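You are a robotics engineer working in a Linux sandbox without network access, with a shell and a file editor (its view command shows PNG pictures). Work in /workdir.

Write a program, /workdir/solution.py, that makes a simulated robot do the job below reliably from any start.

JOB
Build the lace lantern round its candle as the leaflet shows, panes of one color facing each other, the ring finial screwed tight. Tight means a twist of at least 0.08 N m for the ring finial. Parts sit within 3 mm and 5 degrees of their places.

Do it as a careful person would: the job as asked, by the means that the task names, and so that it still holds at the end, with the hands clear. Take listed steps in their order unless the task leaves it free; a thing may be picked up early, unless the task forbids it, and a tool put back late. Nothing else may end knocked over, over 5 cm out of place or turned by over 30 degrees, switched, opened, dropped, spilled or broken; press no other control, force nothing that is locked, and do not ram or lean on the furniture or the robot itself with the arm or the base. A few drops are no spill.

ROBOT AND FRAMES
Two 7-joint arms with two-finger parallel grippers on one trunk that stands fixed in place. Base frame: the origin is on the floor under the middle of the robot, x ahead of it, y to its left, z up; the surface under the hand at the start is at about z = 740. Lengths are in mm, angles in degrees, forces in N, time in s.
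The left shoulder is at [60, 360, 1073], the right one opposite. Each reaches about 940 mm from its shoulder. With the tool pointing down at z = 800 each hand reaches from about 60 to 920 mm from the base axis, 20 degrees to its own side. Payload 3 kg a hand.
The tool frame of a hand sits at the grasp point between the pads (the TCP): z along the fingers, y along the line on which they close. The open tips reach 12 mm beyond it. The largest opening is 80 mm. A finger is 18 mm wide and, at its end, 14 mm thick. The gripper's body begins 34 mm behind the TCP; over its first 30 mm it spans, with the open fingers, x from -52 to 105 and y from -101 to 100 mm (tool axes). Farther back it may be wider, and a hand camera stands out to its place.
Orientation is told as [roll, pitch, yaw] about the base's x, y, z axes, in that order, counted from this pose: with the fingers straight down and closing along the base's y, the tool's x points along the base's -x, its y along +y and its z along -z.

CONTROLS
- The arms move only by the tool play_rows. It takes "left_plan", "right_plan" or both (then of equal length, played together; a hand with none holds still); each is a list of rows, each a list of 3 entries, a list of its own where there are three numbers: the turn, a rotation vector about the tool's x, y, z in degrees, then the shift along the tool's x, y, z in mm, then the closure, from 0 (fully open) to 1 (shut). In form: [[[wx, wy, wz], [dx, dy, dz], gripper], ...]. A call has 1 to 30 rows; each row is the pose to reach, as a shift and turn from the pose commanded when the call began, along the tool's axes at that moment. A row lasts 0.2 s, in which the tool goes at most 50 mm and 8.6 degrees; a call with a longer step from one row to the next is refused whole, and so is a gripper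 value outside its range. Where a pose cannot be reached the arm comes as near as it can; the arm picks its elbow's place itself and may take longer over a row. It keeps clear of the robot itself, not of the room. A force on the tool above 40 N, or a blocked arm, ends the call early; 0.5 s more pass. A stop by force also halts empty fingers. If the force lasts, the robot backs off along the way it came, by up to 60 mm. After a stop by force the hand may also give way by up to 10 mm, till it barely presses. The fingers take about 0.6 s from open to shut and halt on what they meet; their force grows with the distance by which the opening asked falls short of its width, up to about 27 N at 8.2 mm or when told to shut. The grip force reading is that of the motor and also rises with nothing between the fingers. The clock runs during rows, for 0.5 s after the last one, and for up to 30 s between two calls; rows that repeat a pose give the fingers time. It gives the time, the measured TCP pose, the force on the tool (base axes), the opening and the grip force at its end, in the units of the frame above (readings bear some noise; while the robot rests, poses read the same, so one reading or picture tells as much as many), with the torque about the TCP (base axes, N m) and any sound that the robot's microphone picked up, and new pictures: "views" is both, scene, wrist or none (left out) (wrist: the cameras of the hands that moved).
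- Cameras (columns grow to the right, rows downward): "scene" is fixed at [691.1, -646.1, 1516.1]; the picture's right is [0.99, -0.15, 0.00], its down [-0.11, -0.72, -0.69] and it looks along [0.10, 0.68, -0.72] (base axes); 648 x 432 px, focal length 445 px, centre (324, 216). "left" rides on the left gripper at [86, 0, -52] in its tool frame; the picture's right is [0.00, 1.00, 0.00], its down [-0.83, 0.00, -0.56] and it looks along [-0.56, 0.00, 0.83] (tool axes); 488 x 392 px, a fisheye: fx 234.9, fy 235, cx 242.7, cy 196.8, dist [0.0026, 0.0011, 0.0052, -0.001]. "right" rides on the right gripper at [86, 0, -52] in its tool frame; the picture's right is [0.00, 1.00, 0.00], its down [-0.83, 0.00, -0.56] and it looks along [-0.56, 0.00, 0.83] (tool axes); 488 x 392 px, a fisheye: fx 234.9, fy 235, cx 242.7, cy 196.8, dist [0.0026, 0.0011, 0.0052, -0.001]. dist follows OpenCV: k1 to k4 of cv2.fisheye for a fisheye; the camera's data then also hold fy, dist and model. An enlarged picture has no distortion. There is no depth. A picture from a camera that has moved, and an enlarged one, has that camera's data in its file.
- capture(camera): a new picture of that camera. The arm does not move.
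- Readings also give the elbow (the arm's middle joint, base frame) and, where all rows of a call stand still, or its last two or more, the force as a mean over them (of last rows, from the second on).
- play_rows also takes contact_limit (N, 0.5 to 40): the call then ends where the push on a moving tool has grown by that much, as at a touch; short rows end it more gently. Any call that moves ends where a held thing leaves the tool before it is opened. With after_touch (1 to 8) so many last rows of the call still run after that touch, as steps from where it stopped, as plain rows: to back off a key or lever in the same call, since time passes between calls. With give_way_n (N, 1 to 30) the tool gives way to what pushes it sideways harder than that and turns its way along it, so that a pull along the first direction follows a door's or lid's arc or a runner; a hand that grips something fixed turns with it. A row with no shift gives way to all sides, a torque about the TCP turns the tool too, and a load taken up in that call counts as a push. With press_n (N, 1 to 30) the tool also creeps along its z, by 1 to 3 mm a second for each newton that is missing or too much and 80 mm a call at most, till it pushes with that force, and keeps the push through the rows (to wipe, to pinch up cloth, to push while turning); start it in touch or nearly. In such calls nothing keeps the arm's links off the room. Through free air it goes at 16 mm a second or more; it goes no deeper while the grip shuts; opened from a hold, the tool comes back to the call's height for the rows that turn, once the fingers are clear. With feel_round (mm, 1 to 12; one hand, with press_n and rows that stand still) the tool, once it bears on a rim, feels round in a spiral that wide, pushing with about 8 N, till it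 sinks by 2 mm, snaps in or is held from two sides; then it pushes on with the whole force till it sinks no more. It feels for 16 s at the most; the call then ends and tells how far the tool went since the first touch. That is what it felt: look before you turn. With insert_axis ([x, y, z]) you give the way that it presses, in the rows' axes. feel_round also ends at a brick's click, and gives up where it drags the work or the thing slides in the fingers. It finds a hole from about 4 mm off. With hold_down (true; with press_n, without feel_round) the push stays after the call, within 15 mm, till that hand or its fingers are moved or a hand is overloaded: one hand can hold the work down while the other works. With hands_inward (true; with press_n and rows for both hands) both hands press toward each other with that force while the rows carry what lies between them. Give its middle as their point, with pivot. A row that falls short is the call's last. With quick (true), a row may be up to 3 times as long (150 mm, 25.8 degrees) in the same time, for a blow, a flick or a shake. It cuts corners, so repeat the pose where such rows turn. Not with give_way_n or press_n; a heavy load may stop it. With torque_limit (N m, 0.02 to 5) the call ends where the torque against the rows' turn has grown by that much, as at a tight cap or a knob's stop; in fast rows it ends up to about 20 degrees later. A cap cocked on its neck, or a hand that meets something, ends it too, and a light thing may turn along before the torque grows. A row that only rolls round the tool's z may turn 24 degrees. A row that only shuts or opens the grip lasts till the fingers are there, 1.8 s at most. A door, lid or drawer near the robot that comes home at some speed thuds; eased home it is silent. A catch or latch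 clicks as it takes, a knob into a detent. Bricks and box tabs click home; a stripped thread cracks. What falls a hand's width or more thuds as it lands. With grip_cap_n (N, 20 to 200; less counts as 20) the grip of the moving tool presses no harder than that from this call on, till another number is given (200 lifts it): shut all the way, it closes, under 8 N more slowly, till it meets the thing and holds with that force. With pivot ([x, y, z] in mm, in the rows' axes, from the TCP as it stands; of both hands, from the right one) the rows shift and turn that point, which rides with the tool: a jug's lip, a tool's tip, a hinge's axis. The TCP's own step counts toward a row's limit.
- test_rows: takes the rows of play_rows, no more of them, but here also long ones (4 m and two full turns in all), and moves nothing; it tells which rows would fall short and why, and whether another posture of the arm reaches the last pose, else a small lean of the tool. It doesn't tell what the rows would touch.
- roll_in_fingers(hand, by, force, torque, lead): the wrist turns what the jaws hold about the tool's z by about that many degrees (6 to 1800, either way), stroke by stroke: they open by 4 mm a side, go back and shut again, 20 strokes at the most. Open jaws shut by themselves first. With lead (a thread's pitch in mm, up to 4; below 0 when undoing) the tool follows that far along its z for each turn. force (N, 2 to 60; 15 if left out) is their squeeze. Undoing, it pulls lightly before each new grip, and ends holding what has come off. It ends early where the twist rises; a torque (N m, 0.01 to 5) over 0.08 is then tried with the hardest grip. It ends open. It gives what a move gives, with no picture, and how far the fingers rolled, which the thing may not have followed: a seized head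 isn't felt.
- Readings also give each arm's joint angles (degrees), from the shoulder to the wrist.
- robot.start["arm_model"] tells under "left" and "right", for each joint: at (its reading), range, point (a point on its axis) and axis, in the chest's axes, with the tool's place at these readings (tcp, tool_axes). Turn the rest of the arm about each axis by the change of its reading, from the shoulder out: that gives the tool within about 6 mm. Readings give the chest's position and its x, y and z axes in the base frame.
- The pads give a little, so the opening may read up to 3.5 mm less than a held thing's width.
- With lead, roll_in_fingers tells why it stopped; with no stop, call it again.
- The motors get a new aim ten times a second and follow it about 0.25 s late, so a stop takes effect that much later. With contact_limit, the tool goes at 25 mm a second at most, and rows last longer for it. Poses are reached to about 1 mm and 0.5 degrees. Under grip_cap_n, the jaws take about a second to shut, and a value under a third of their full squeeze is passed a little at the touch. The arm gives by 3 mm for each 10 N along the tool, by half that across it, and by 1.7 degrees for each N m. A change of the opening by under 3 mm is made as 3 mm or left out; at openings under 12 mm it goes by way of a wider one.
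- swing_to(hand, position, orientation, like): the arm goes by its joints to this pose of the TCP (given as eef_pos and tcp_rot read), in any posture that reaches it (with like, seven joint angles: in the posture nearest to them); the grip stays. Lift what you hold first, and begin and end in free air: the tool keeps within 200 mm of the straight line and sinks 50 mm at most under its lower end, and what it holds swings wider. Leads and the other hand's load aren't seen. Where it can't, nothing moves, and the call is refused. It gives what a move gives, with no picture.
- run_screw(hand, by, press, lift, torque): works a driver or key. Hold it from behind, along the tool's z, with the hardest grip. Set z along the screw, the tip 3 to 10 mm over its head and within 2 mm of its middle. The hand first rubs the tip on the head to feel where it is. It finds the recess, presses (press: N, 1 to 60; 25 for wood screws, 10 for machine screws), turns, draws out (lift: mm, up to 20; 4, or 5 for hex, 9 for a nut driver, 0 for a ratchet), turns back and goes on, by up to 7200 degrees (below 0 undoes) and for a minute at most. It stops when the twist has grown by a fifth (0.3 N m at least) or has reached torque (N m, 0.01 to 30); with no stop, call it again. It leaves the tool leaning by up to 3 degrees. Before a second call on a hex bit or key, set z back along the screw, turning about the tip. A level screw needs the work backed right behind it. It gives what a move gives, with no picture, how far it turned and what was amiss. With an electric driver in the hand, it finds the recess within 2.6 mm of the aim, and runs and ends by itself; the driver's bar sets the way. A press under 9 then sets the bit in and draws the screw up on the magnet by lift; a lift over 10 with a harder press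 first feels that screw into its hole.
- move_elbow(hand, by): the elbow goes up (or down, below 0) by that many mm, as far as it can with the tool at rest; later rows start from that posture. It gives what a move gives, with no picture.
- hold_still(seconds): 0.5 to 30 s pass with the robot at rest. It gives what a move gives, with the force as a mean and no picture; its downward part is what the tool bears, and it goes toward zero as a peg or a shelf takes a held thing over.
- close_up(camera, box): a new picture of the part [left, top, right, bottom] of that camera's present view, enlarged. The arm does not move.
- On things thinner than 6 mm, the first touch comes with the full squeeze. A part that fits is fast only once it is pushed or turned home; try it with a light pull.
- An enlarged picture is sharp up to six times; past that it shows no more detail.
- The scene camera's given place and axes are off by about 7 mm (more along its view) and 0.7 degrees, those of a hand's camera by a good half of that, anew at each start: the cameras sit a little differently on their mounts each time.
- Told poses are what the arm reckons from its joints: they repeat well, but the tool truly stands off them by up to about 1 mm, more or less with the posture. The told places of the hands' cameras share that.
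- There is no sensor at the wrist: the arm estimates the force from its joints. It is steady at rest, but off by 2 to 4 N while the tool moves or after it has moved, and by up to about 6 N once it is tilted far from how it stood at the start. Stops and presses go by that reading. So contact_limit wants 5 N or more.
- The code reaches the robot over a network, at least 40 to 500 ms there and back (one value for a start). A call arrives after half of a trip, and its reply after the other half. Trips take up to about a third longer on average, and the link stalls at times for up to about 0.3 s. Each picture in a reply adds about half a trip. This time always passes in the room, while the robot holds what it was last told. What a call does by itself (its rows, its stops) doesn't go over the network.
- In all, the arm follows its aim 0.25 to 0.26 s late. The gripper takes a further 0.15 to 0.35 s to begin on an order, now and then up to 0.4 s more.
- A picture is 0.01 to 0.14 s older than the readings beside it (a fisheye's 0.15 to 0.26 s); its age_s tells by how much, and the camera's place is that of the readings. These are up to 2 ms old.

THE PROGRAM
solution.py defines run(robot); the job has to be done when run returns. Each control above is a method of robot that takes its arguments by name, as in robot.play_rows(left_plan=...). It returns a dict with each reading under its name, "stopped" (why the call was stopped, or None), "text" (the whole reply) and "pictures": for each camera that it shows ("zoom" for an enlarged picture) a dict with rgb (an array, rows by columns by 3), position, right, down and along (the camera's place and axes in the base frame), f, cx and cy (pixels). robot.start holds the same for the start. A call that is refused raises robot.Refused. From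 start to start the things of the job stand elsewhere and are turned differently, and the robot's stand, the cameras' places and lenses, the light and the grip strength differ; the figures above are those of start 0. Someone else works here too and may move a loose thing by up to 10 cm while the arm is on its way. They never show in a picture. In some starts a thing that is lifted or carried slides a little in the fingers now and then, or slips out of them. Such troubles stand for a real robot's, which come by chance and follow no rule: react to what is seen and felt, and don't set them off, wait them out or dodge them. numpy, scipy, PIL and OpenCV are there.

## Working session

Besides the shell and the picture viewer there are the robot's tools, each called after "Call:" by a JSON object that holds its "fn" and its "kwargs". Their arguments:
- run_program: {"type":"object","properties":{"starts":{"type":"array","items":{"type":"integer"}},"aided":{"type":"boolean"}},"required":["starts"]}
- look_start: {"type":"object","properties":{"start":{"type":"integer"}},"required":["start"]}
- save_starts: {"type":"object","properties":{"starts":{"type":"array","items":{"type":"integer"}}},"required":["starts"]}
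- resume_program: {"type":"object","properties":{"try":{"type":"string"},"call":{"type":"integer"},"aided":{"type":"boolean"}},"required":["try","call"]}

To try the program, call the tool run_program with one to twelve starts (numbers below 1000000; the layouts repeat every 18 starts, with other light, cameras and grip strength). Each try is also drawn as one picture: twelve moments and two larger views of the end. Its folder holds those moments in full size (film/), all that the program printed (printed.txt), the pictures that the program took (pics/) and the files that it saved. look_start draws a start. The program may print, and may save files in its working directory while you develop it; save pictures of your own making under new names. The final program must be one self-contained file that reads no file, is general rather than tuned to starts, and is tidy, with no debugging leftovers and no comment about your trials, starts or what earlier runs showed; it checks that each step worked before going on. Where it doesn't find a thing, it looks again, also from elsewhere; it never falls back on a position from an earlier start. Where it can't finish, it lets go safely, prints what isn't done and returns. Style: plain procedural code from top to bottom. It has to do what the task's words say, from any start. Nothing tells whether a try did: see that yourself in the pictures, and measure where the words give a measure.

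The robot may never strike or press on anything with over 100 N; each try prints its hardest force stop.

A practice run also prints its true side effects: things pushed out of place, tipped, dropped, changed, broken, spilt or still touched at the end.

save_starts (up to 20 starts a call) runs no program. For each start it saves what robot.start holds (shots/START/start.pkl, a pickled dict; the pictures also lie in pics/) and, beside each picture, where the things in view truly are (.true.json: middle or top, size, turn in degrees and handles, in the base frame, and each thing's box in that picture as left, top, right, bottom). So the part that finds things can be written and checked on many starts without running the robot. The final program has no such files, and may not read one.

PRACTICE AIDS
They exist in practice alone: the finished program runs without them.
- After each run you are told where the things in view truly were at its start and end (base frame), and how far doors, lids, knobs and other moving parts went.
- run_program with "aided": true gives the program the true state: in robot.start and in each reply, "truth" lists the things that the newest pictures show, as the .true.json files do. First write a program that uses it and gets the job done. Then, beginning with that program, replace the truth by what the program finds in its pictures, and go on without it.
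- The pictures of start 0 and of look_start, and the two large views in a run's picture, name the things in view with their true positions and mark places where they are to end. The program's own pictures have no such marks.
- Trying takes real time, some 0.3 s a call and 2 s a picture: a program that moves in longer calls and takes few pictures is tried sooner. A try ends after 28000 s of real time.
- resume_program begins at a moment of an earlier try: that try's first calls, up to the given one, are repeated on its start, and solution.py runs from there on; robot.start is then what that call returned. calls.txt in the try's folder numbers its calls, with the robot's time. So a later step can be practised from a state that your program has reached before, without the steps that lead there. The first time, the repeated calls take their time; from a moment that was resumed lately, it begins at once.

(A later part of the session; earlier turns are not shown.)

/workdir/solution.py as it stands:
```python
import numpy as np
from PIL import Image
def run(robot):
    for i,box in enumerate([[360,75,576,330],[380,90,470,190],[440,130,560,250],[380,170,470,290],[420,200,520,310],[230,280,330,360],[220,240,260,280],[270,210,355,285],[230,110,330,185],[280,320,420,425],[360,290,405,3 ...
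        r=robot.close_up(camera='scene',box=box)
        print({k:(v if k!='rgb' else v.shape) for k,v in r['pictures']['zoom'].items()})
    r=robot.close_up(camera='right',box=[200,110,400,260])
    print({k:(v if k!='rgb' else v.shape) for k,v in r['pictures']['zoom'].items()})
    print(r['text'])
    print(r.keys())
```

View /workdir/pics/m1.png

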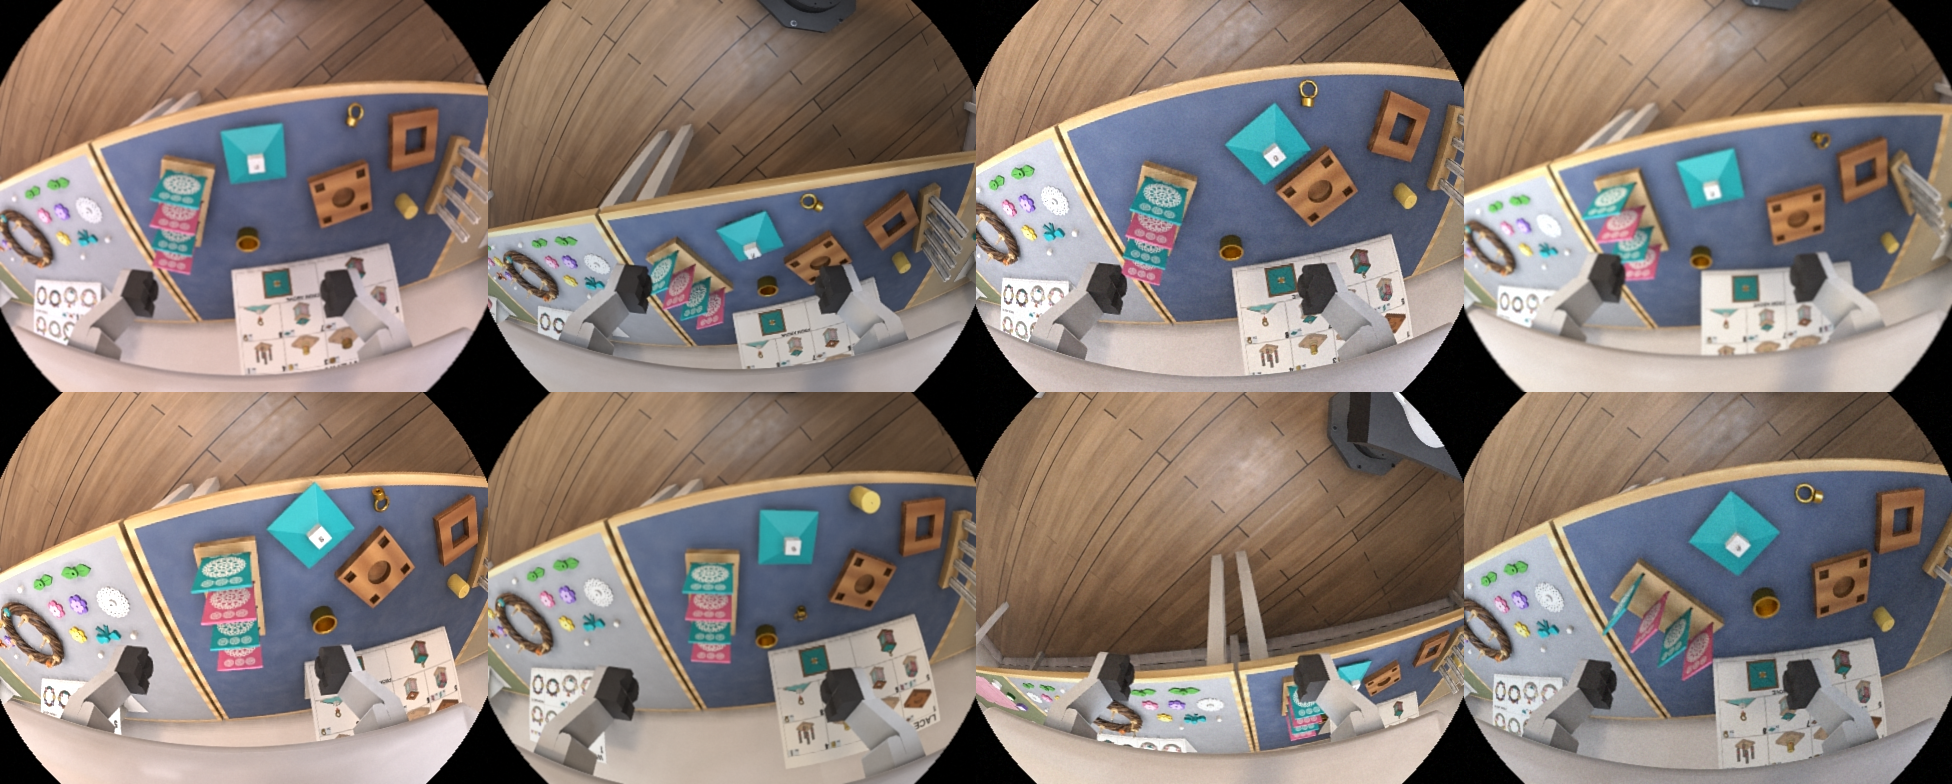

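```bash
mkdir -p /workdir/dev; cd /workdir; cat > dev/base0.py <<'E'
import numpy as np, cv2, pickle, time, os
from scipy.spatial.transform import Rotation as Rot
np.set_printoptions(precision=2,suppress=True,linewidth=200)
R0=np.diag([-1.,1,-1])
S={}
def rpy(r,p,y): return Rot.from_euler('xyz',[r,p,y],degrees=True).as_matrix()@R0
def note(r):
    for k,v in r.items():
        if k.startswith(('left_','right_')) or k=='t': S[k]=v
    return r
def pose(h): return np.array(S[h+'_eef_pos'],float), rpy(*S[h+'_tcp_rot'])
def move(robot,h,p,R,g=None,v=40.,w=8.,hold=1,**kw):
    if g is None: g=S[h+'_g']
    S[h+'_g']=g
    while True:
        p0,Ra=pose(h)
        d=Ra.T@(np.array(p,float)-p0); rv=Rot.from_matrix(Ra.T@R).as_rotvec(degrees=True)
        n=int(max(1,np.ceil(np.linalg.norm(d)/v),np.ceil(np.linalg.norm(rv)/w)))
        m=min(n,30-hold)
        rows=[[list(rv*(i+1)/n),list(d*(i+1)/n),g] for i in range(m)]
        rows+= [rows[-1]]*hold
        r=note(robot.play_rows(**{h+'_plan':rows},**kw))
        if m==n or r['stopped']: return r
def proj(pic,P):
    P=np.atleast_2d(P)-pic['position']
    x,y,z=P@pic['right'],P@pic['down'],P@pic['along']
    if pic.get('model')=='fisheye':
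        r=np.hypot(x,y)+1e-9; th=np.arctan2(r,z); k=pic['dist']
        td=th*(1+k[0]*th**2+k[1]*th**4+k[2]*th**6+k[3]*th**8)
        return np.c_[pic['cx']+pic['f']*td*x/r, pic['cy']+pic['fy']*td*y/r]
    return np.c_[pic['cx']+pic['f']*x/z, pic['cy']+pic['f']*y/z]
def cam(h):
    p,R=pose(h)
    return dict(position=p+R@[86.3,0,-52],right=R@[0,1.,0],down=R@[-.8268,0,-.5625],along=R@[-.5625,0,.8268],f=234.9,fy=235.,cx=242.7,cy=196.8,dist=[.0026,.0011,.0052,-.001],model='fisheye')
N=[0]
def zoom(robot,h,P,rad,tag=''):
    c=cam(h); uv=proj(c,P)[0]; px=235*rad/np.linalg.norm(np.array(P)-c['position'])
    r=robot.close_up(camera=h,box=[float(uv[0]-px),float(uv[1]-px),float(uv[0]+px),float(uv[1]+px)])
    pic=r['pictures']['zoom']; N[0]+=1
    pickle.dump(dict(pic=pic,S=dict(S),truth=r.get('truth'),hand=h),open(f'z{N[0]:03d}_{tag}.pkl','wb'))
    print('zoom',N[0],tag,r['text'],pic['f'],pic['cx'],pic['cy'],pic['rgb'].shape)
    return pic
def look(robot,h,P,dist,yaw,pitch=0,**kw):
    R=rpy(0,pitch,yaw)
    p=np.array(P,float)-R@(np.array([86.3,0,-52])+dist*np.array([-.5625,0,.8268]))
    r=move(robot,h,p,R,**kw)
    print('look',h,p,yaw,pitch,'->',S[h+'_eef_pos'],S[h+'_tcp_rot'],r['stopped'],S[h+'_joint angles'],S['t'],S[h+'_contact_force'])
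    return r
def begin(robot):
    note(robot.start); S['left_g']=0; S['right_g']=0
E
cat dev/base0.py > solution.py; cat >> solution.py <<'E'
def run(robot):
    begin(robot); t0=time.time()
    print(robot.start['truth'][:3] if isinstance(robot.start['truth'],list) else robot.start['truth'])
    print(os.getcwd(),os.listdir('.'))
    h='right'
    P=[769,-31,760]
    for yaw,pitch in ((20,0),(-25,0),(65,0),(20,25)):
        r=look(robot,h,P,260,yaw,pitch); zoom(robot,h,P,95,'plinth')
    print(r['text'])
    P=[686,-206,775]
    look(robot,h,P,230,0,0); zoom(robot,h,P,80,'roof'); zoom(robot,h,[686,-206,795],25,'stud')
    P=[607,-38,750]
    look(robot,h,P,200,20,0); zoom(robot,h,P,35,'finial')
    look(robot,h,P,200,20,30); zoom(robot,h,P,35,'finial')
    P=[878,-217,760]
    look(robot,h,P,260,10,0); zoom(robot,h,P,45,'socket')
    P=[740,-331,830]
    look(robot,h,P,240,-14,0); zoom(robot,h,P,90,'panes')
    look(robot,h,P,240,-80,0); zoom(robot,h,P,90,'panes')
    zoom(robot,h,pose(h)[0],70,'fingers')
    move(robot,h,[600,-300,1000],rpy(0,0,0),g=1,hold=5)
    zoom(robot,h,pose(h)[0],30,'fingers')
    h='left'
    P=[639,104,755]
    look(robot,h,P,280,-30,0); zoom(robot,h,P,95,'frame')
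    P=[666,250,882]
    look(robot,h,P,180,0,0); zoom(robot,h,P,45,'posts')
    look(robot,h,P,180,0,30); zoom(robot,h,P,45,'posts')
    P=[789,136,770]
    look(robot,h,P,260,-20,0); zoom(robot,h,P,45,'candle')
    print(time.time()-t0)
E
```

```text
(no output)
```

Call:
{"fn": "run_program", "kwargs": {"starts": [0], "aided": true}}

```text
start 0: the program crashed; ended at 25 s after 22 calls; force stops 0; side effects: none; picture: runs/003_start0/film.png
truly, at the start (base frame, mm): lantern plinth middle [769.0, -31.0, 750.0], turned -68.0 degrees; candle socket middle [878.0, -217.0, 755.0], turned -27.0 degrees; votive candle middle [789.0, 136.0, 764.0], turned 160.0 degrees; grooved post middle [796.0, 253.0, 814.0], turned -89.0 degrees; grooved post middle [744.0, 252.0, 814.0], turned -89.0 degrees; grooved post middle [692.0, 251.0, 814.0], turned -89.0 degrees; grooved post middle [640.0, 250.0, 814.0], turned -89.0 degrees; pink lace pane middle [765.0, -337.0, 799.0], turned -104.0 degrees; teal lace pane middle [715.0, -325.0, 799.0], turned -104.0 degrees; teal lace pane middle [816.0, -349.0, 799.0], turned -104.0 degrees; pink lace pane middle [866.0, -362.0, 799.0], turned -104.0 degrees; crown frame middle [639.0, 104.0, 749.0], turned -74.0 degrees; lantern roof middle [686.0, -206.0, 770.0], turned -82.0 degrees; ring finial middle [607.0, -38.0, 747.0], turned -113.0 degrees; post stand middle [718.0, 252.0, 751.0], turned 1.0 degrees; pane stand middle [793.0, -344.0, 750.0], turned -14.0 degrees
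truly, at the end (base frame, mm): lantern plinth middle [769.0, -31.0, 750.0], turned -68.0 degrees; candle socket middle [878.0, -217.0, 755.0], turned -27.0 degrees; votive candle middle [789.0, 136.0, 764.0], turned 160.0 degrees; grooved post middle [796.0, 253.0, 814.0], turned -89.0 degrees; grooved post middle [744.0, 252.0, 814.0], turned -89.0 degrees; grooved post middle [692.0, 251.0, 814.0], turned -89.0 degrees; grooved post middle [640.0, 250.0, 814.0], turned -89.0 degrees; pink lace pane middle [765.0, -337.0, 799.0], turned -104.0 degrees; teal lace pane middle [715.0, -325.0, 799.0], turned -104.0 degrees; teal lace pane middle [816.0, -349.0, 799.0], turned -104.0 degrees; pink lace pane middle [866.0, -362.0, 799.0], turned -104.0 degrees; crown frame middle [639.0, 104.0, 749.0], turned -74.0 degrees; lantern roof middle [686.0, -206.0, 770.0], turned -82.0 degrees; ring finial middle [607.0, -38.0, 747.0], turned -113.0 degrees; pane stand middle [793.0, -344.0, 750.0], turned -14.0 degrees; post stand middle [718.0, 252.0, 751.0], turned 1.0 degrees
right joints allow a turn about the tool's z of: [140.0, -190.0]
chest position: [-0.1, 0.1, 1073.1]
chest axes: [[1.0, 0.0, 0.0], [0.0, 1.0, 0.0], [0.0, 0.0, 1.0]]
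look right [ 642.92 -206.    913.16] 0 0 -> [642.3, -205.7, 914.1] [0.0, -0.1, 0.0] None [11.9, 20.6, 3.1, 115.4, -1.6, 44.0, 15.9] 12.1 [0.8, 0.7, 1.9]
zoom 5 roof 2.76 times; it has an f, cx and cy of its own 647.3 244.9 244.7 (488, 488, 3)
zoom 6 stud 7.75 times; it has an f, cx and cy of its own 1820.5 246.8 148.7 (488, 488, 3)
look right [582.38 -46.96 863.36] 20 0 -> [582.6, -46.7, 862.6] [-0.1, 0.3, 19.9] None [21.8, 27.4, 9.4, 114.0, -6.8, 39.5, 15.6] 14.2 [-0.3, -1.0, 1.0]
zoom 7 finial 5.80 times; it has an f, cx and cy of its own 1361.9 243.4 239.0 (488, 488, 3)
look right [638.94 -26.37 861.27] 20 30 -> [638.8, -26.4, 861.5] [0.1, 29.6, 19.9] None [23.1, 57.5, 9.7, 58.5, -2.9, 93.8, 11.1] 16.1 [-0.2, -1.1, 1.4]
zoom 8 finial 5.81 times; it has an f, cx and cy of its own 1364.0 246.1 248.3 (488, 488, 3)
look right [ 818.96 -227.41  922.97] 10 0 -> [819.5, -226.9, 922.7] [0.0, 0.3, 10.0] None [7.5, 51.6, 4.1, 61.6, -3.5, 67.2, 1.4] 19.2 [-0.3, -0.4, 0.7]
zoom 9 socket 5.87 times; it has an f, cx and cy of its own 1378.7 245.7 241.2 (488, 488, 3)
look right [ 692.75 -319.22  976.43] -14 0 -> [692.7, -319.5, 975.8] [0.3, 0.0, -13.9] None [4.1, 20.2, -0.5, 105.8, 0.5, 54.0, 17.2] 21.3 [-0.1, -1.0, 0.3]
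zoom 10 panes 2.50 times; it has an f, cx and cy of its own 586.8 245.4 242.9 (488, 488, 3)
look right [ 731.54 -283.04  976.43] -80 0 -> [731.7, -283.9, 975.9] [-0.3, 0.0, -80.0] None [14.2, 27.8, -9.1, 94.2, 4.9, 58.6, 83.6] 24.8 [0.0, -0.4, 1.3]
zoom 11 panes 2.49 times; it has an f, cx and cy of its own 585.7 241.6 244.9 (488, 488, 3)
Traceback (most recent call last):
  File "solution.py", line 70, in run
    zoom(robot,h,pose(h)[0],70,'fingers')
    ~~~~^^^^^^^^^^^^^^^^^^^^^^^^^^^^^^^^^
  File "solution.py", line 38, in zoom
    r=robot.close_up(camera=h,box=[float(uv[0]-px),float(uv[1]-px),float(uv[0]+px),float(uv[1]+px)])
Refused: 461.43083474000105 is not a number from 0 to 392
```

```bash
cd /workdir; d=$(ls -d runs/* | tail -1); ls $d; cat $d/printed.txt | cut -c1-400
```

```text
calls.txt
film
film.png
pics
printed.txt
solution.py
z001_plinth.pkl
z002_plinth.pkl
z003_plinth.pkl
z004_plinth.pkl
z005_roof.pkl
z006_stud.pkl
z007_finial.pkl
z008_finial.pkl
z009_socket.pkl
z010_panes.pkl
z011_panes.pkl
[{'name': 'lantern plinth', 'centre': [769.0, -31.0, 750.0], 'size': [118.0, 118.0, 20.0], 'yaw': -68.0, 'tilt': 0, 'foot_top_z': [740.0, 760.0]}, {'name': 'candle socket', 'centre': [878.0, -217.0, 755.0], 'size': [48.0, 48.0, 30.0], 'yaw': -27.0, 'tilt': 0, 'foot_top_z': [740.0, 770.0]}, {'name': 'votive candle', 'centre': [789.0, 136.0, 764.0], 'size': [37.0, 37.0, 48.0], 'yaw': 160.0, 'tilt': 
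/workdir/runs/003_start0 ['.link', 'solution.py', 'printed.txt', 'pics']
look right [712.67 -51.5  922.97] 20 0 -> [712.5, -51.2, 922.5] [-0.1, 0.2, 20.1] None [17.8, 40.1, 9.8, 82.3, -7.5, 58.5, 9.2] 2.2 [0.3, 0.0, 1.1]
zoom 1 plinth 2.58 times; it has an f, cx and cy of its own 606.4 244.3 241.3 (488, 488, 3)
look right [714.67  -5.66 922.97] -25 0 -> [714.7, -6.3, 923.9] [0.1, 0.1, -25.1] None [26.7, 44.2, 2.3, 74.3, -1.7, 61.5, 54.2] 4.4 [-0.9, -0.3, 1.5]
zoom 2 plinth 2.59 times; it has an f, cx and cy of its own 608.9 242.6 245.1 (488, 488, 3)
look right [743.66 -85.33 922.97] 65 0 -> [744.2, -84.7, 922.7] [0.1, -0.1, 65.2] None [9.9, 44.0, 16.6, 76.8, -13.0, 61.0, -36.8] 7.8 [0.3, -0.4, 0.7]
zoom 3 plinth 2.57 times; it has an f, cx and cy of its own 604.8 244.6 246.0 (488, 488, 3)
look right [782.66 -26.03 933.04] 20 25 -> [760.3, -58.8, 927.1] [2.3, 10.9, 45.5] None [21.3, 71.5, 10.6, 23.4, -11.6, 96.5, -19.8] 9.4 [-0.6, -0.7, 0.9]
zoom 4 plinth 2.52 times; it has an f, cx and cy of its own 590.8 224.4 245.1 (488, 488, 3)
t: 9.4
left_eef_pos: [592.3, 215.2, 1063.3]
left_tcp_rot: [0.0, 0.0, 0.0]
left_contact_force: [0.7, 0.1, 0.1]
left_torque: [0.01, -0.15, 0.0]
left_gripper_width: 80.0
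left_grasp_force: 0.2
left_joint angles: [9.5, 1.2, 5.8, 118.3, -0.1, 60.5, 15.3]
left_elbow: [146.0, 336.9, 1387.1]
right_eef_pos: [760.3, -58.8, 927.1]
right_tcp_rot: [2.3, 10.9, 45.5]
right_contact_force: [-0.6, -0.7, 0.9]
right_torque: [0.13, 0.03, -0.07]
right_gripper_width: 80.0
right_grasp_force: 0.0
right_joint angles: [21.3, 71.5, 10.6, 23.4, -11.6, 96.5, -19.8]
right_elbow: [358.1, -227.9, 1096.3]
right hand out of reach, approached as far as the arm can: row 4 (row 4: the arm is stretched; short by 10.0 mm and 6.0 degrees)
right joints allow a turn about the tool's z of: [140.0, -190.0]
chest position: [-0.1, 0.1, 1073.1]
chest axes: [[1.0, 0.0, 0.0], [0.0, 1.0, 0.0], [0.0, 0.0, 1.0]]
look right [ 642.92 -206.    913.16] 0 0 -> [642.3, -205.7, 914.1] [0.0, -0.1, 0.0] None [11.9, 20.6, 3.1, 115.4, -1.6, 44.0, 15.9] 12.1 [0.8, 0.7, 1.9]
zoom 5 roof 2.76 times; it has an f, cx and cy of its own 647.3 244.9 244.7 (488, 488, 3)
zoom 6 stud 7.75 times; it has an f, cx and cy of its own 1820.5 246.8 148.7 (488, 488, 3)
look right [582.38 -46.96 863.36] 20 0 -> [582.6, -46.7, 862.6] [-0.1, 0.3, 19.9] None [21.8, 27.4, 9.4, 114.0, -6.8, 39.5, 15.6] 14.2 [-0.3, -1.0, 1.0]
zoom 7 finial 5.80 times; it has an f, cx and cy of its own 1361.9 243.4 239.0 (488, 488, 3)
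look right [638.94 -26.37 861.27] 20 30 -> [638.8, -26.4, 861.5] [0.1, 29.6, 19.9] None [23.1, 57.5, 9.7, 58.5, -2.9, 93.8, 11.1] 16.1 [-0.2, -1.1, 1.4]
zoom 8 finial 5.81 times; it has an f, cx and cy of its own 1364.0 246.1 248.3 (488, 488, 3)
look right [ 818.96 -227.41  922.97] 10 0 -> [819.5, -226.9, 922.7] [0.0, 0.3, 10.0] None [7.5, 51.6, 4.1, 61.6, -3.5, 67.2, 1.4] 19.2 [-0.3, -0.4, 0.7]
zoom 9 socket 5.87 times; it has an f, cx and cy of its own 1378.7 245.7 241.2 (488, 488, 3)
look right [ 692.75 -319.22  976.43] -14 0 -> [692.7, -319.5, 975.8] [0.3, 0.0, -13.9] None [4.1, 20.2, -0.5, 105.8, 0.5, 54.0, 17.2] 21.3 [-0.1, -1.0, 0.3]
zoom 10 panes 2.50 times; it has an f, cx and cy of its own 586.8 245.4 242.9 (488, 488, 3)
look right [ 731.54 -283.04  976.43] -80 0 -> [731.7, -283.9, 975.9] [-0.3, 0.0, -80.0] None [14.2, 27.8, -9.1, 94.2, 4.9, 58.6, 83.6] 24.8 [0.0, -0.4, 1.3]
zoom 11 panes 2.49 times; it has an f, cx and cy of its own 585.7 241.6 244.9 (488, 488, 3)
Traceback (most recent call last):
  File "solution.py", line 70, in run
    zoom(robot,h,pose(h)[0],70,'fingers')
    ~~~~^^^^^^^^^^^^^^^^^^^^^^^^^^^^^^^^^
  File "solution.py", line 38, in zoom
    r=robot.close_up(camera=h,box=[float(uv[0]-px),float(uv[1]-px),float(uv[0]+px),float(uv[1]+px)])
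Refused: 461.43083474000105 is not a number from 0 to 392
```

```bash
cd /workdir; cat > dev/mont.py <<'E'
import sys,pickle,cv2,numpy as np
def mont(ims,cols,out):
    h=max(i.shape[0] for i in ims); w=max(i.shape[1] for i in ims)
    rows=(len(ims)+cols-1)//cols
    M=np.zeros((rows*h,cols*w,3),np.uint8)
    for k,i in enumerate(ims): M[k//cols*h:k//cols*h+i.shape[0],k%cols*w:k%cols*w+i.shape[1]]=i
    cv2.imwrite(out,M)
if __name__=='__main__':
    cols=int(sys.argv[1]); ims=[]
    for f in sys.argv[2:]:
        im=pickle.load(open(f,'rb'))['pic']['rgb'][:,:,::-1].copy() if f.endswith('pkl') else cv2.imread(f)
        cv2.putText(im,f.split('/')[-1][:-4],(4,14),0,.45,(0,255,255),1); ims.append(im)
    mont(ims,cols,'/workdir/pics/m.png')
E
python3 dev/mont.py 4 runs/003_start0/z*.pkl; cat runs/003_start0/pics/*zoom.json | head -c 1200
```

```text
{"position": [630.7, -81.3, 976.1], "right": [-0.3441, 0.9389, -0.0044], "down": [0.7763, 0.2871, 0.5612], "along": [0.5283, 0.1897, -0.8277], "f": 606.4, "cx": 244.3, "cy": 241.3, "age_s": 0.216}{"position": [635.7, 29.6, 977.1], "right": [0.4225, 0.9064, -0.0002], "down": [0.75, -0.3495, 0.5616], "along": [0.5089, -0.2375, -0.8274], "f": 608.9, "cx": 242.6, "cy": 245.1, "age_s": 0.192}{"position": [707.0, -163.9, 975.6], "right": [-0.9077, 0.4197, -0.0007], "down": [0.3467, 0.7507, 0.5624], "along": [0.2365, 0.5102, -0.8269], "f": 604.8, "cx": 244.6, "cy": 246.0, "age_s": 0.221}{"position": [708.4, -114.1, 995.7], "right": [-0.7077, 0.7055, 0.0376], "down": [0.6591, 0.6402, 0.3946], "along": [0.2543, 0.3041, -0.9181], "f": 590.8, "cx": 224.4, "cy": 245.1, "age_s": 0.221}{"position": [555.2, -206.3, 966.0], "right": [-0.0016, 1.0, -0.0022], "down": [0.8264, 0.0026, 0.5631], "along": [0.5631, -0.0009, -0.8264], "f": 647.3,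 "cx": 244.9, "cy": 244.7, "age_s": 0.191}{"position": [555.3, -206.5, 965.9], "right": [-0.0019, 1.0, -0.0025], "down": [0.8265, 0.0029, 0.563], "along": [0.563, -0.001, -0.8265], "f": 1820.5, "cx": 246.8, "cy": 148.7, "age_s": 0.218}{"position": [501.0, -76.5, 9
```

View /workdir/pics/m.png

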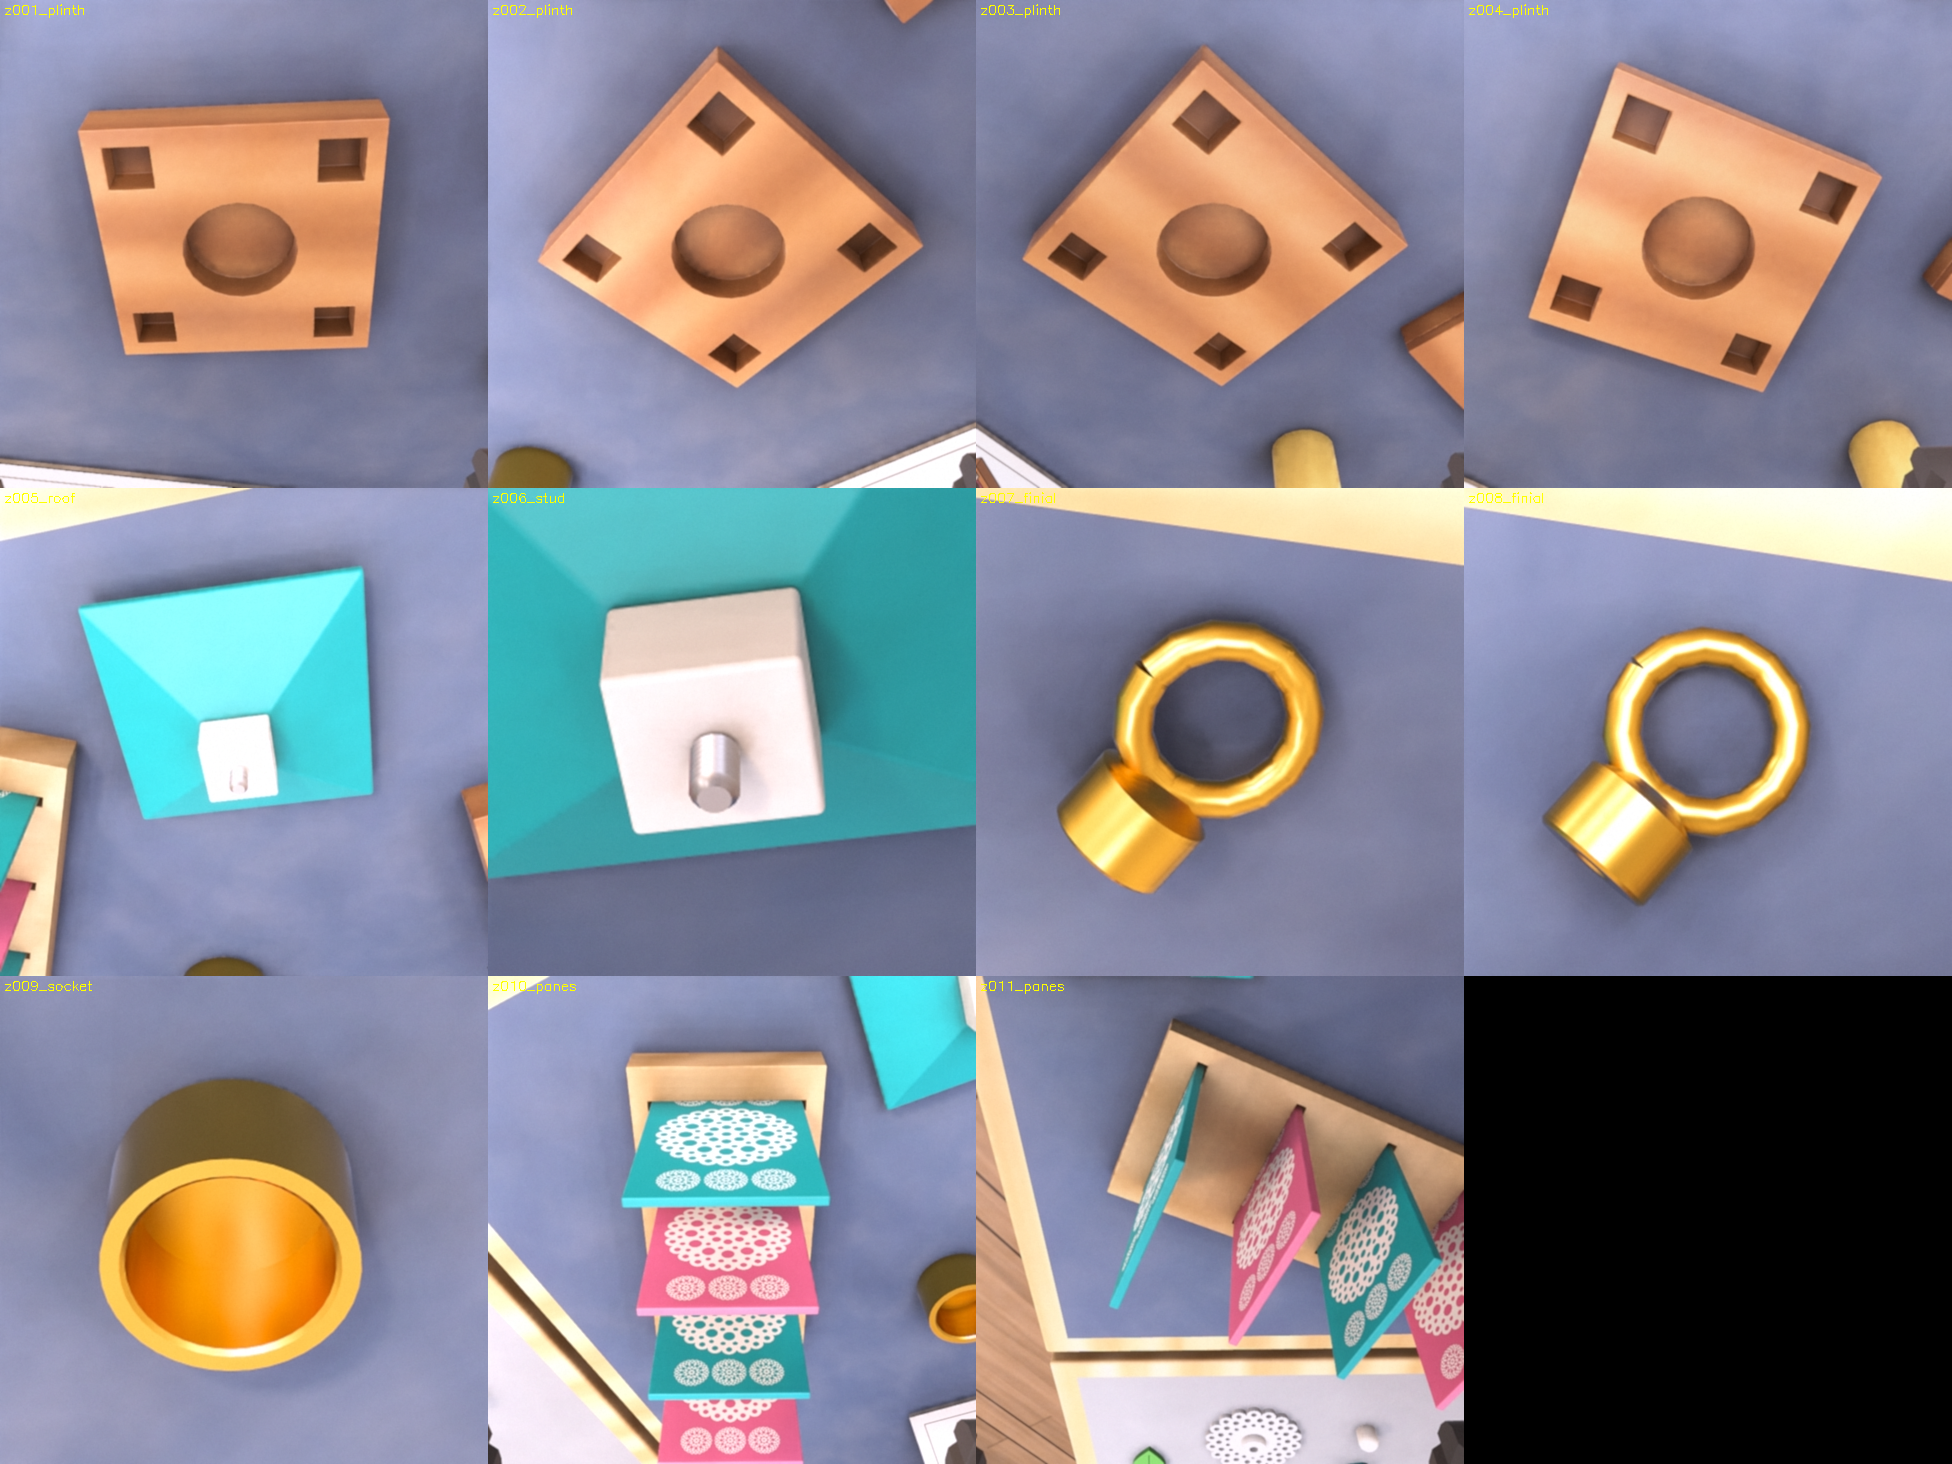

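```bash
cd /workdir; python3 - <<'E'
s=open('dev/base0.py').read()
s=s.replace("box=[float(uv[0]-px),float(uv[1]-px),float(uv[0]+px),float(uv[1]+px)]","box=[float(max(0,uv[0]-px)),float(max(0,uv[1]-px)),float(min(488,uv[0]+px)),float(min(392,uv[1]+px))]")
open('dev/base0.py','w').write(s)
E
cat dev/base0.py > solution.py; cat >> solution.py <<'E'
def run(robot):
    begin(robot); t0=time.time()
    h='right'
    zoom(robot,h,pose(h)[0],55,'fingers')
    move(robot,h,[600,-300,1000],rpy(0,0,0),g=0.6,hold=5)
    print(S['right_gripper_width'])
    zoom(robot,h,pose(h)[0],35,'fingers')
    move(robot,h,[600,-300,1000],rpy(0,0,0),g=1,hold=5)
    zoom(robot,h,pose(h)[0],25,'fingers')
    h='left'
    P=[639,104,755]
    look(robot,h,P,280,-30,0); zoom(robot,h,P,95,'frame')
    P=[666,250,882]
    look(robot,h,P,180,0,0); zoom(robot,h,P,45,'posts');zoom(robot,h,[640,250,882],18,'posts');zoom(robot,h,[640,250,762],35,'posts')
    look(robot,h,P,180,0,30); zoom(robot,h,P,45,'posts')
    P=[789,136,770]
    look(robot,h,P,260,-20,0); zoom(robot,h,P,45,'candle')
    # frame: grip the rim
    yaw=-74+90
    R=rpy(0,0,yaw); c=np.array([639,104,750.]); g=c+R[:,1]*43
    move(robot,h,g+[0,0,170],R,g=0.4)
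    move(robot,h,g+[0,0,40],R,g=0.4)
    r=move(robot,h,g+[0,0,4],R,contact_limit=8); print(r['text'])
    zoom(robot,h,pose(h)[0],70,'framegrip')
    r=move(robot,h,g+[0,0,4],R,g=1,hold=0); print(r['text'])
    move(robot,h,g+[0,0,200],R)
    zoom(robot,h,pose(h)[0],70,'framegrip')
    print(S['left_gripper_width'],S['left_contact_force'],S['left_torque'])
    move(robot,h,[600,80,1050],rpy(-80,0,0))
    P=pose(h)[0]-pose(h)[1][:,1]*43
    move(robot,'right',[500,-200,1000],rpy(0,0,0),g=0)
    R=rpy(0,-56,90)
    move(robot,'right',P-R@(np.array([86.3,0,-52])+250*np.array([-.5625,0,.8268])),R)
    zoom(robot,'right',P,90,'frameunder')
    print(time.time()-t0)
E
```

```text
(no output)
```

Call:
{"fn": "run_program", "kwargs": {"starts": [0]}}

```text
start 0: the program ran to its end; ended at 30 s after 26 calls; force stops 0; side effects: ln crown is still touched; picture: runs/004_start0/film.png
truly, at the start (base frame, mm): lantern plinth middle [769.0, -31.0, 750.0], turned -68.0 degrees; candle socket middle [878.0, -217.0, 755.0], turned -27.0 degrees; votive candle middle [789.0, 136.0, 764.0], turned 160.0 degrees; grooved post middle [796.0, 253.0, 814.0], turned -89.0 degrees; grooved post middle [744.0, 252.0, 814.0], turned -89.0 degrees; grooved post middle [692.0, 251.0, 814.0], turned -89.0 degrees; grooved post middle [640.0, 250.0, 814.0], turned -89.0 degrees; pink lace pane middle [765.0, -337.0, 799.0], turned -104.0 degrees; teal lace pane middle [715.0, -325.0, 799.0], turned -104.0 degrees; teal lace pane middle [816.0, -349.0, 799.0], turned -104.0 degrees; pink lace pane middle [866.0, -362.0, 799.0], turned -104.0 degrees; crown frame middle [639.0, 104.0, 749.0], turned -74.0 degrees; lantern roof middle [686.0, -206.0, 770.0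], turned -82.0 degrees; ring finial middle [607.0, -38.0, 747.0], turned -113.0 degrees; post stand middle [718.0, 252.0, 751.0], turned 1.0 degrees; pane stand middle [793.0, -344.0, 750.0], turned -14.0 degrees
truly, at the end (base frame, mm): lantern plinth middle [769.0, -31.0, 750.0], turned -68.0 degrees; candle socket middle [878.0, -217.0, 755.0], turned -27.0 degrees; votive candle middle [789.0, 136.0, 764.0], turned 160.0 degrees; grooved post middle [796.0, 253.0, 814.0], turned -89.0 degrees; grooved post middle [744.0, 252.0, 814.0], turned -89.0 degrees; grooved post middle [692.0, 251.0, 814.0], turned -89.0 degrees; grooved post middle [640.0, 250.0, 814.0], turned -89.0 degrees; pink lace pane middle [765.0, -337.0, 799.0], turned -104.0 degrees; teal lace pane middle [715.0, -325.0, 799.0], turned -104.0 degrees; teal lace pane middle [816.0, -349.0, 799.0], turned -104.0 degrees; pink lace pane middle [866.0, -362.0, 799.0], turned -104.0 degrees; crown frame middle [600.0, 68.0, 1090.0], turned -90.0 degrees; lantern roof middle [686.0, -206.0, 770.0], turned -82.0 degrees; ring finial middle [607.0, -38.0, 747.0], turned -113.0 degrees; post stand middle [718.0, 252.0, 751.0], turned 1.0 degrees
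7.75 times; it has an f, cx and cy of its own 1820.5 250.3 476.9 (488, 488, 3)
zoom 7 posts 7.32 times; it has an f, cx and cy of its own 1718.8 240.1 832.0 (488, 488, 3)
look left [701.46 250.   973.33] 0 30 -> [702.1, 249.5, 972.7] [0.2, 29.7, 0.1] None [6.5, 46.2, 3.1, 61.3, 2.2, 101.9, 9.2] 10.0 [-2.0, 3.3, -1.6]
zoom 8 posts 3.96 times; it has an f, cx and cy of its own 930.2 242.6 249.7 (488, 488, 3)
look left [732.67 156.5  932.97] -20 0 -> [731.7, 156.9, 933.9] [0.2, 0.1, -19.8] None [11.7, 35.1, 6.3, 88.6, -4.6, 56.6, -0.4] 11.9 [-0.6, 0.8, -1.2]
zoom 9 candle 5.91 times; it has an f, cx and cy of its own 1387.3 248.4 240.4 (488, 488, 3)
t: 17.9
left_eef_pos: [627.5, 145.2, 754.0]
left_tcp_rot: [0.0, 0.2, 15.9]
left_contact_force: [-0.7, 0.9, 0.5]
left_torque: [0.13, -0.12, 0.12]
left_gripper_width: 48.0
left_grasp_force: 0.0
left_joint angles: [19.4, 40.1, 1.3, 112.0, -1.5, 28.2, 37.6]
left_elbow: [311.2, 269.9, 1262.1]
right_eef_pos: [600.6, -300.0, 1000.0]
right_tcp_rot: [0.0, -0.1, 0.0]
right_contact_force: [-0.6, -0.3, 2.0]
right_torque: [0.12, -0.04, 0.07]
right_gripper_width: 0.0
right_grasp_force: 20.0
right_joint angles: [4.4, 4.0, 1.9, 124.7, -0.2, 51.2, 6.5]
right_elbow: [163.9, -349.0, 1383.1]
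left joints allow a turn about the tool's z of: [280.0, -120.0]
chest position: [-0.2, 0.1, 1073.1]
chest axes: [[1.0, 0.0, 0.0001], [0.0, 1.0, 0.0], [-0.0001, 0.0, 1.0]]
zoom 10 framegrip 0.88 times; it has an f, cx and cy of its own 207.2 243.8 131.6 (488, 488, 3)
t: 19.4
left_eef_pos: [627.2, 145.5, 753.8]
left_tcp_rot: [-0.1, -0.2, 16.4]
left_contact_force: [-0.5, 1.1, 0.7]
left_torque: [0.04, -0.27, 0.05]
left_gripper_width: 29.8
left_grasp_force: 27.2
left_joint angles: [19.6, 39.9, 1.1, 112.4, -1.5, 27.4, 38.2]
left_elbow: [310.0, 269.1, 1261.8]
right_eef_pos: [600.6, -300.0, 1000.0]
right_tcp_rot: [0.0, -0.1, 0.0]
right_contact_force: [-0.6, -0.2, 1.9]
right_torque: [0.11, -0.05, 0.06]
right_gripper_width: 0.0
right_grasp_force: 20.2
right_joint angles: [4.4, 4.0, 1.9, 124.7, -0.2, 51.2, 6.5]
right_elbow: [163.9, -349.0, 1383.1]
left joints allow a turn about the tool's z of: [280.0, -120.0]
chest position: [-0.1, 0.1, 1073.1]
chest axes: [[1.0, 0.0, 0.0], [0.0, 1.0, 0.0], [0.0, 0.0, 1.0]]
zoom 11 framegrip 0.88 times; it has an f, cx and cy of its own 207.2 243.8 131.6 (488, 488, 3)
29.8 [-0.4, 1.0, -1.1] [0.0, -0.04, 0.05]
zoom 12 frameunder 2.63 times; it has an f, cx and cy of its own 618.2 243.3 244.0 (488, 488, 3)
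45.55773210525513
```

```bash
cd /workdir; d=$(ls -d runs/* | tail -1); cat $d/printed.txt | cut -c1-300 | head -70; python3 dev/mont.py 4 $d/z*.pkl
```

```text
zoom 1 fingers 1.25 times; it has an f, cx and cy of its own 293.6 243.8 77.0 (488, 488, 3)
32.2
zoom 2 fingers 2.18 times; it has an f, cx and cy of its own 511.8 243.8 -43.3 (488, 488, 3)
zoom 3 fingers 3.24 times; it has an f, cx and cy of its own 761.1 243.8 -141.4 (488, 488, 3)
look left [577.34 139.6  934.5 ] -30 0 -> [577.3, 138.8, 935.0] [0.1, 0.3, -30.1] None [13.0, 13.0, 10.3, 123.5, -3.5, 44.0, -4.5] 6.1 [0.4, 1.3, -0.7]
zoom 4 frame 2.83 times; it has an f, cx and cy of its own 664.2 242.6 242.6 (488, 488, 3)
look left [651.05 250.   978.82] 0 0 -> [650.5, 251.4, 978.1] [-0.5, -0.1, 0.0] None [7.6, 14.6, 2.8, 113.7, -0.4, 51.6, 10.6] 7.9 [0.2, 0.5, -0.3]
zoom 5 posts 3.97 times; it has an f, cx and cy of its own 932.1 247.1 239.7 (488, 488, 3)
zoom 6 posts 7.75 times; it has an f, cx and cy of its own 1820.5 250.3 476.9 (488, 488, 3)
zoom 7 posts 7.32 times; it has an f, cx and cy of its own 1718.8 240.1 832.0 (488, 488, 3)
look left [701.46 250.   973.33] 0 30 -> [702.1, 249.5, 972.7] [0.2, 29.7, 0.1] None [6.5, 46.2, 3.1, 61.3, 2.2, 101.9, 9.2] 10.0 [-2.0, 3.3, -1.6]
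zoom 8 posts 3.96 times; it has an f, cx and cy of its own 930.2 242.6 249.7 (488, 488, 3)
look left [732.67 156.5  932.97] -20 0 -> [731.7, 156.9, 933.9] [0.2, 0.1, -19.8] None [11.7, 35.1, 6.3, 88.6, -4.6, 56.6, -0.4] 11.9 [-0.6, 0.8, -1.2]
zoom 9 candle 5.91 times; it has an f, cx and cy of its own 1387.3 248.4 240.4 (488, 488, 3)
t: 17.9
left_eef_pos: [627.5, 145.2, 754.0]
left_tcp_rot: [0.0, 0.2, 15.9]
left_contact_force: [-0.7, 0.9, 0.5]
left_torque: [0.13, -0.12, 0.12]
left_gripper_width: 48.0
left_grasp_force: 0.0
left_joint angles: [19.4, 40.1, 1.3, 112.0, -1.5, 28.2, 37.6]
left_elbow: [311.2, 269.9, 1262.1]
right_eef_pos: [600.6, -300.0, 1000.0]
right_tcp_rot: [0.0, -0.1, 0.0]
right_contact_force: [-0.6, -0.3, 2.0]
right_torque: [0.12, -0.04, 0.07]
right_gripper_width: 0.0
right_grasp_force: 20.0
right_joint angles: [4.4, 4.0, 1.9, 124.7, -0.2, 51.2, 6.5]
right_elbow: [163.9, -349.0, 1383.1]
left joints allow a turn about the tool's z of: [280.0, -120.0]
chest position: [-0.2, 0.1, 1073.1]
chest axes: [[1.0, 0.0, 0.0001], [0.0, 1.0, 0.0], [-0.0001, 0.0, 1.0]]
zoom 10 framegrip 0.88 times; it has an f, cx and cy of its own 207.2 243.8 131.6 (488, 488, 3)
t: 19.4
left_eef_pos: [627.2, 145.5, 753.8]
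left_tcp_rot: [-0.1, -0.2, 16.4]
left_contact_force: [-0.5, 1.1, 0.7]
left_torque: [0.04, -0.27, 0.05]
left_gripper_width: 29.8
left_grasp_force: 27.2
left_joint angles: [19.6, 39.9, 1.1, 112.4, -1.5, 27.4, 38.2]
left_elbow: [310.0, 269.1, 1261.8]
right_eef_pos: [600.6, -300.0, 1000.0]
right_tcp_rot: [0.0, -0.1, 0.0]
right_contact_force: [-0.6, -0.2, 1.9]
right_torque: [0.11, -0.05, 0.06]
right_gripper_width: 0.0
right_grasp_force: 20.2
right_joint angles: [4.4, 4.0, 1.9, 124.7, -0.2, 51.2, 6.5]
right_elbow: [163.9, -349.0, 1383.1]
left joints allow a turn about the tool's z of: [280.0, -120.0]
chest position: [-0.1, 0.1, 1073.1]
chest axes: [[1.0, 0.0, 0.0], [0.0, 1.0, 0.0], [0.0, 0.0, 1.0]]
zoom 11 framegrip 0.88 times; it has an f, cx and cy of its own 207.2 243.8 131.6 (488, 488, 3)
29.8 [-0.4, 1.0, -1.1] [0.0, -0.04, 0.05]
zoom 12 frameunder 2.63 times; it has an f, cx and cy of its own 618.2 243.3 244.0 (488, 488, 3)
45.55773210525513
```

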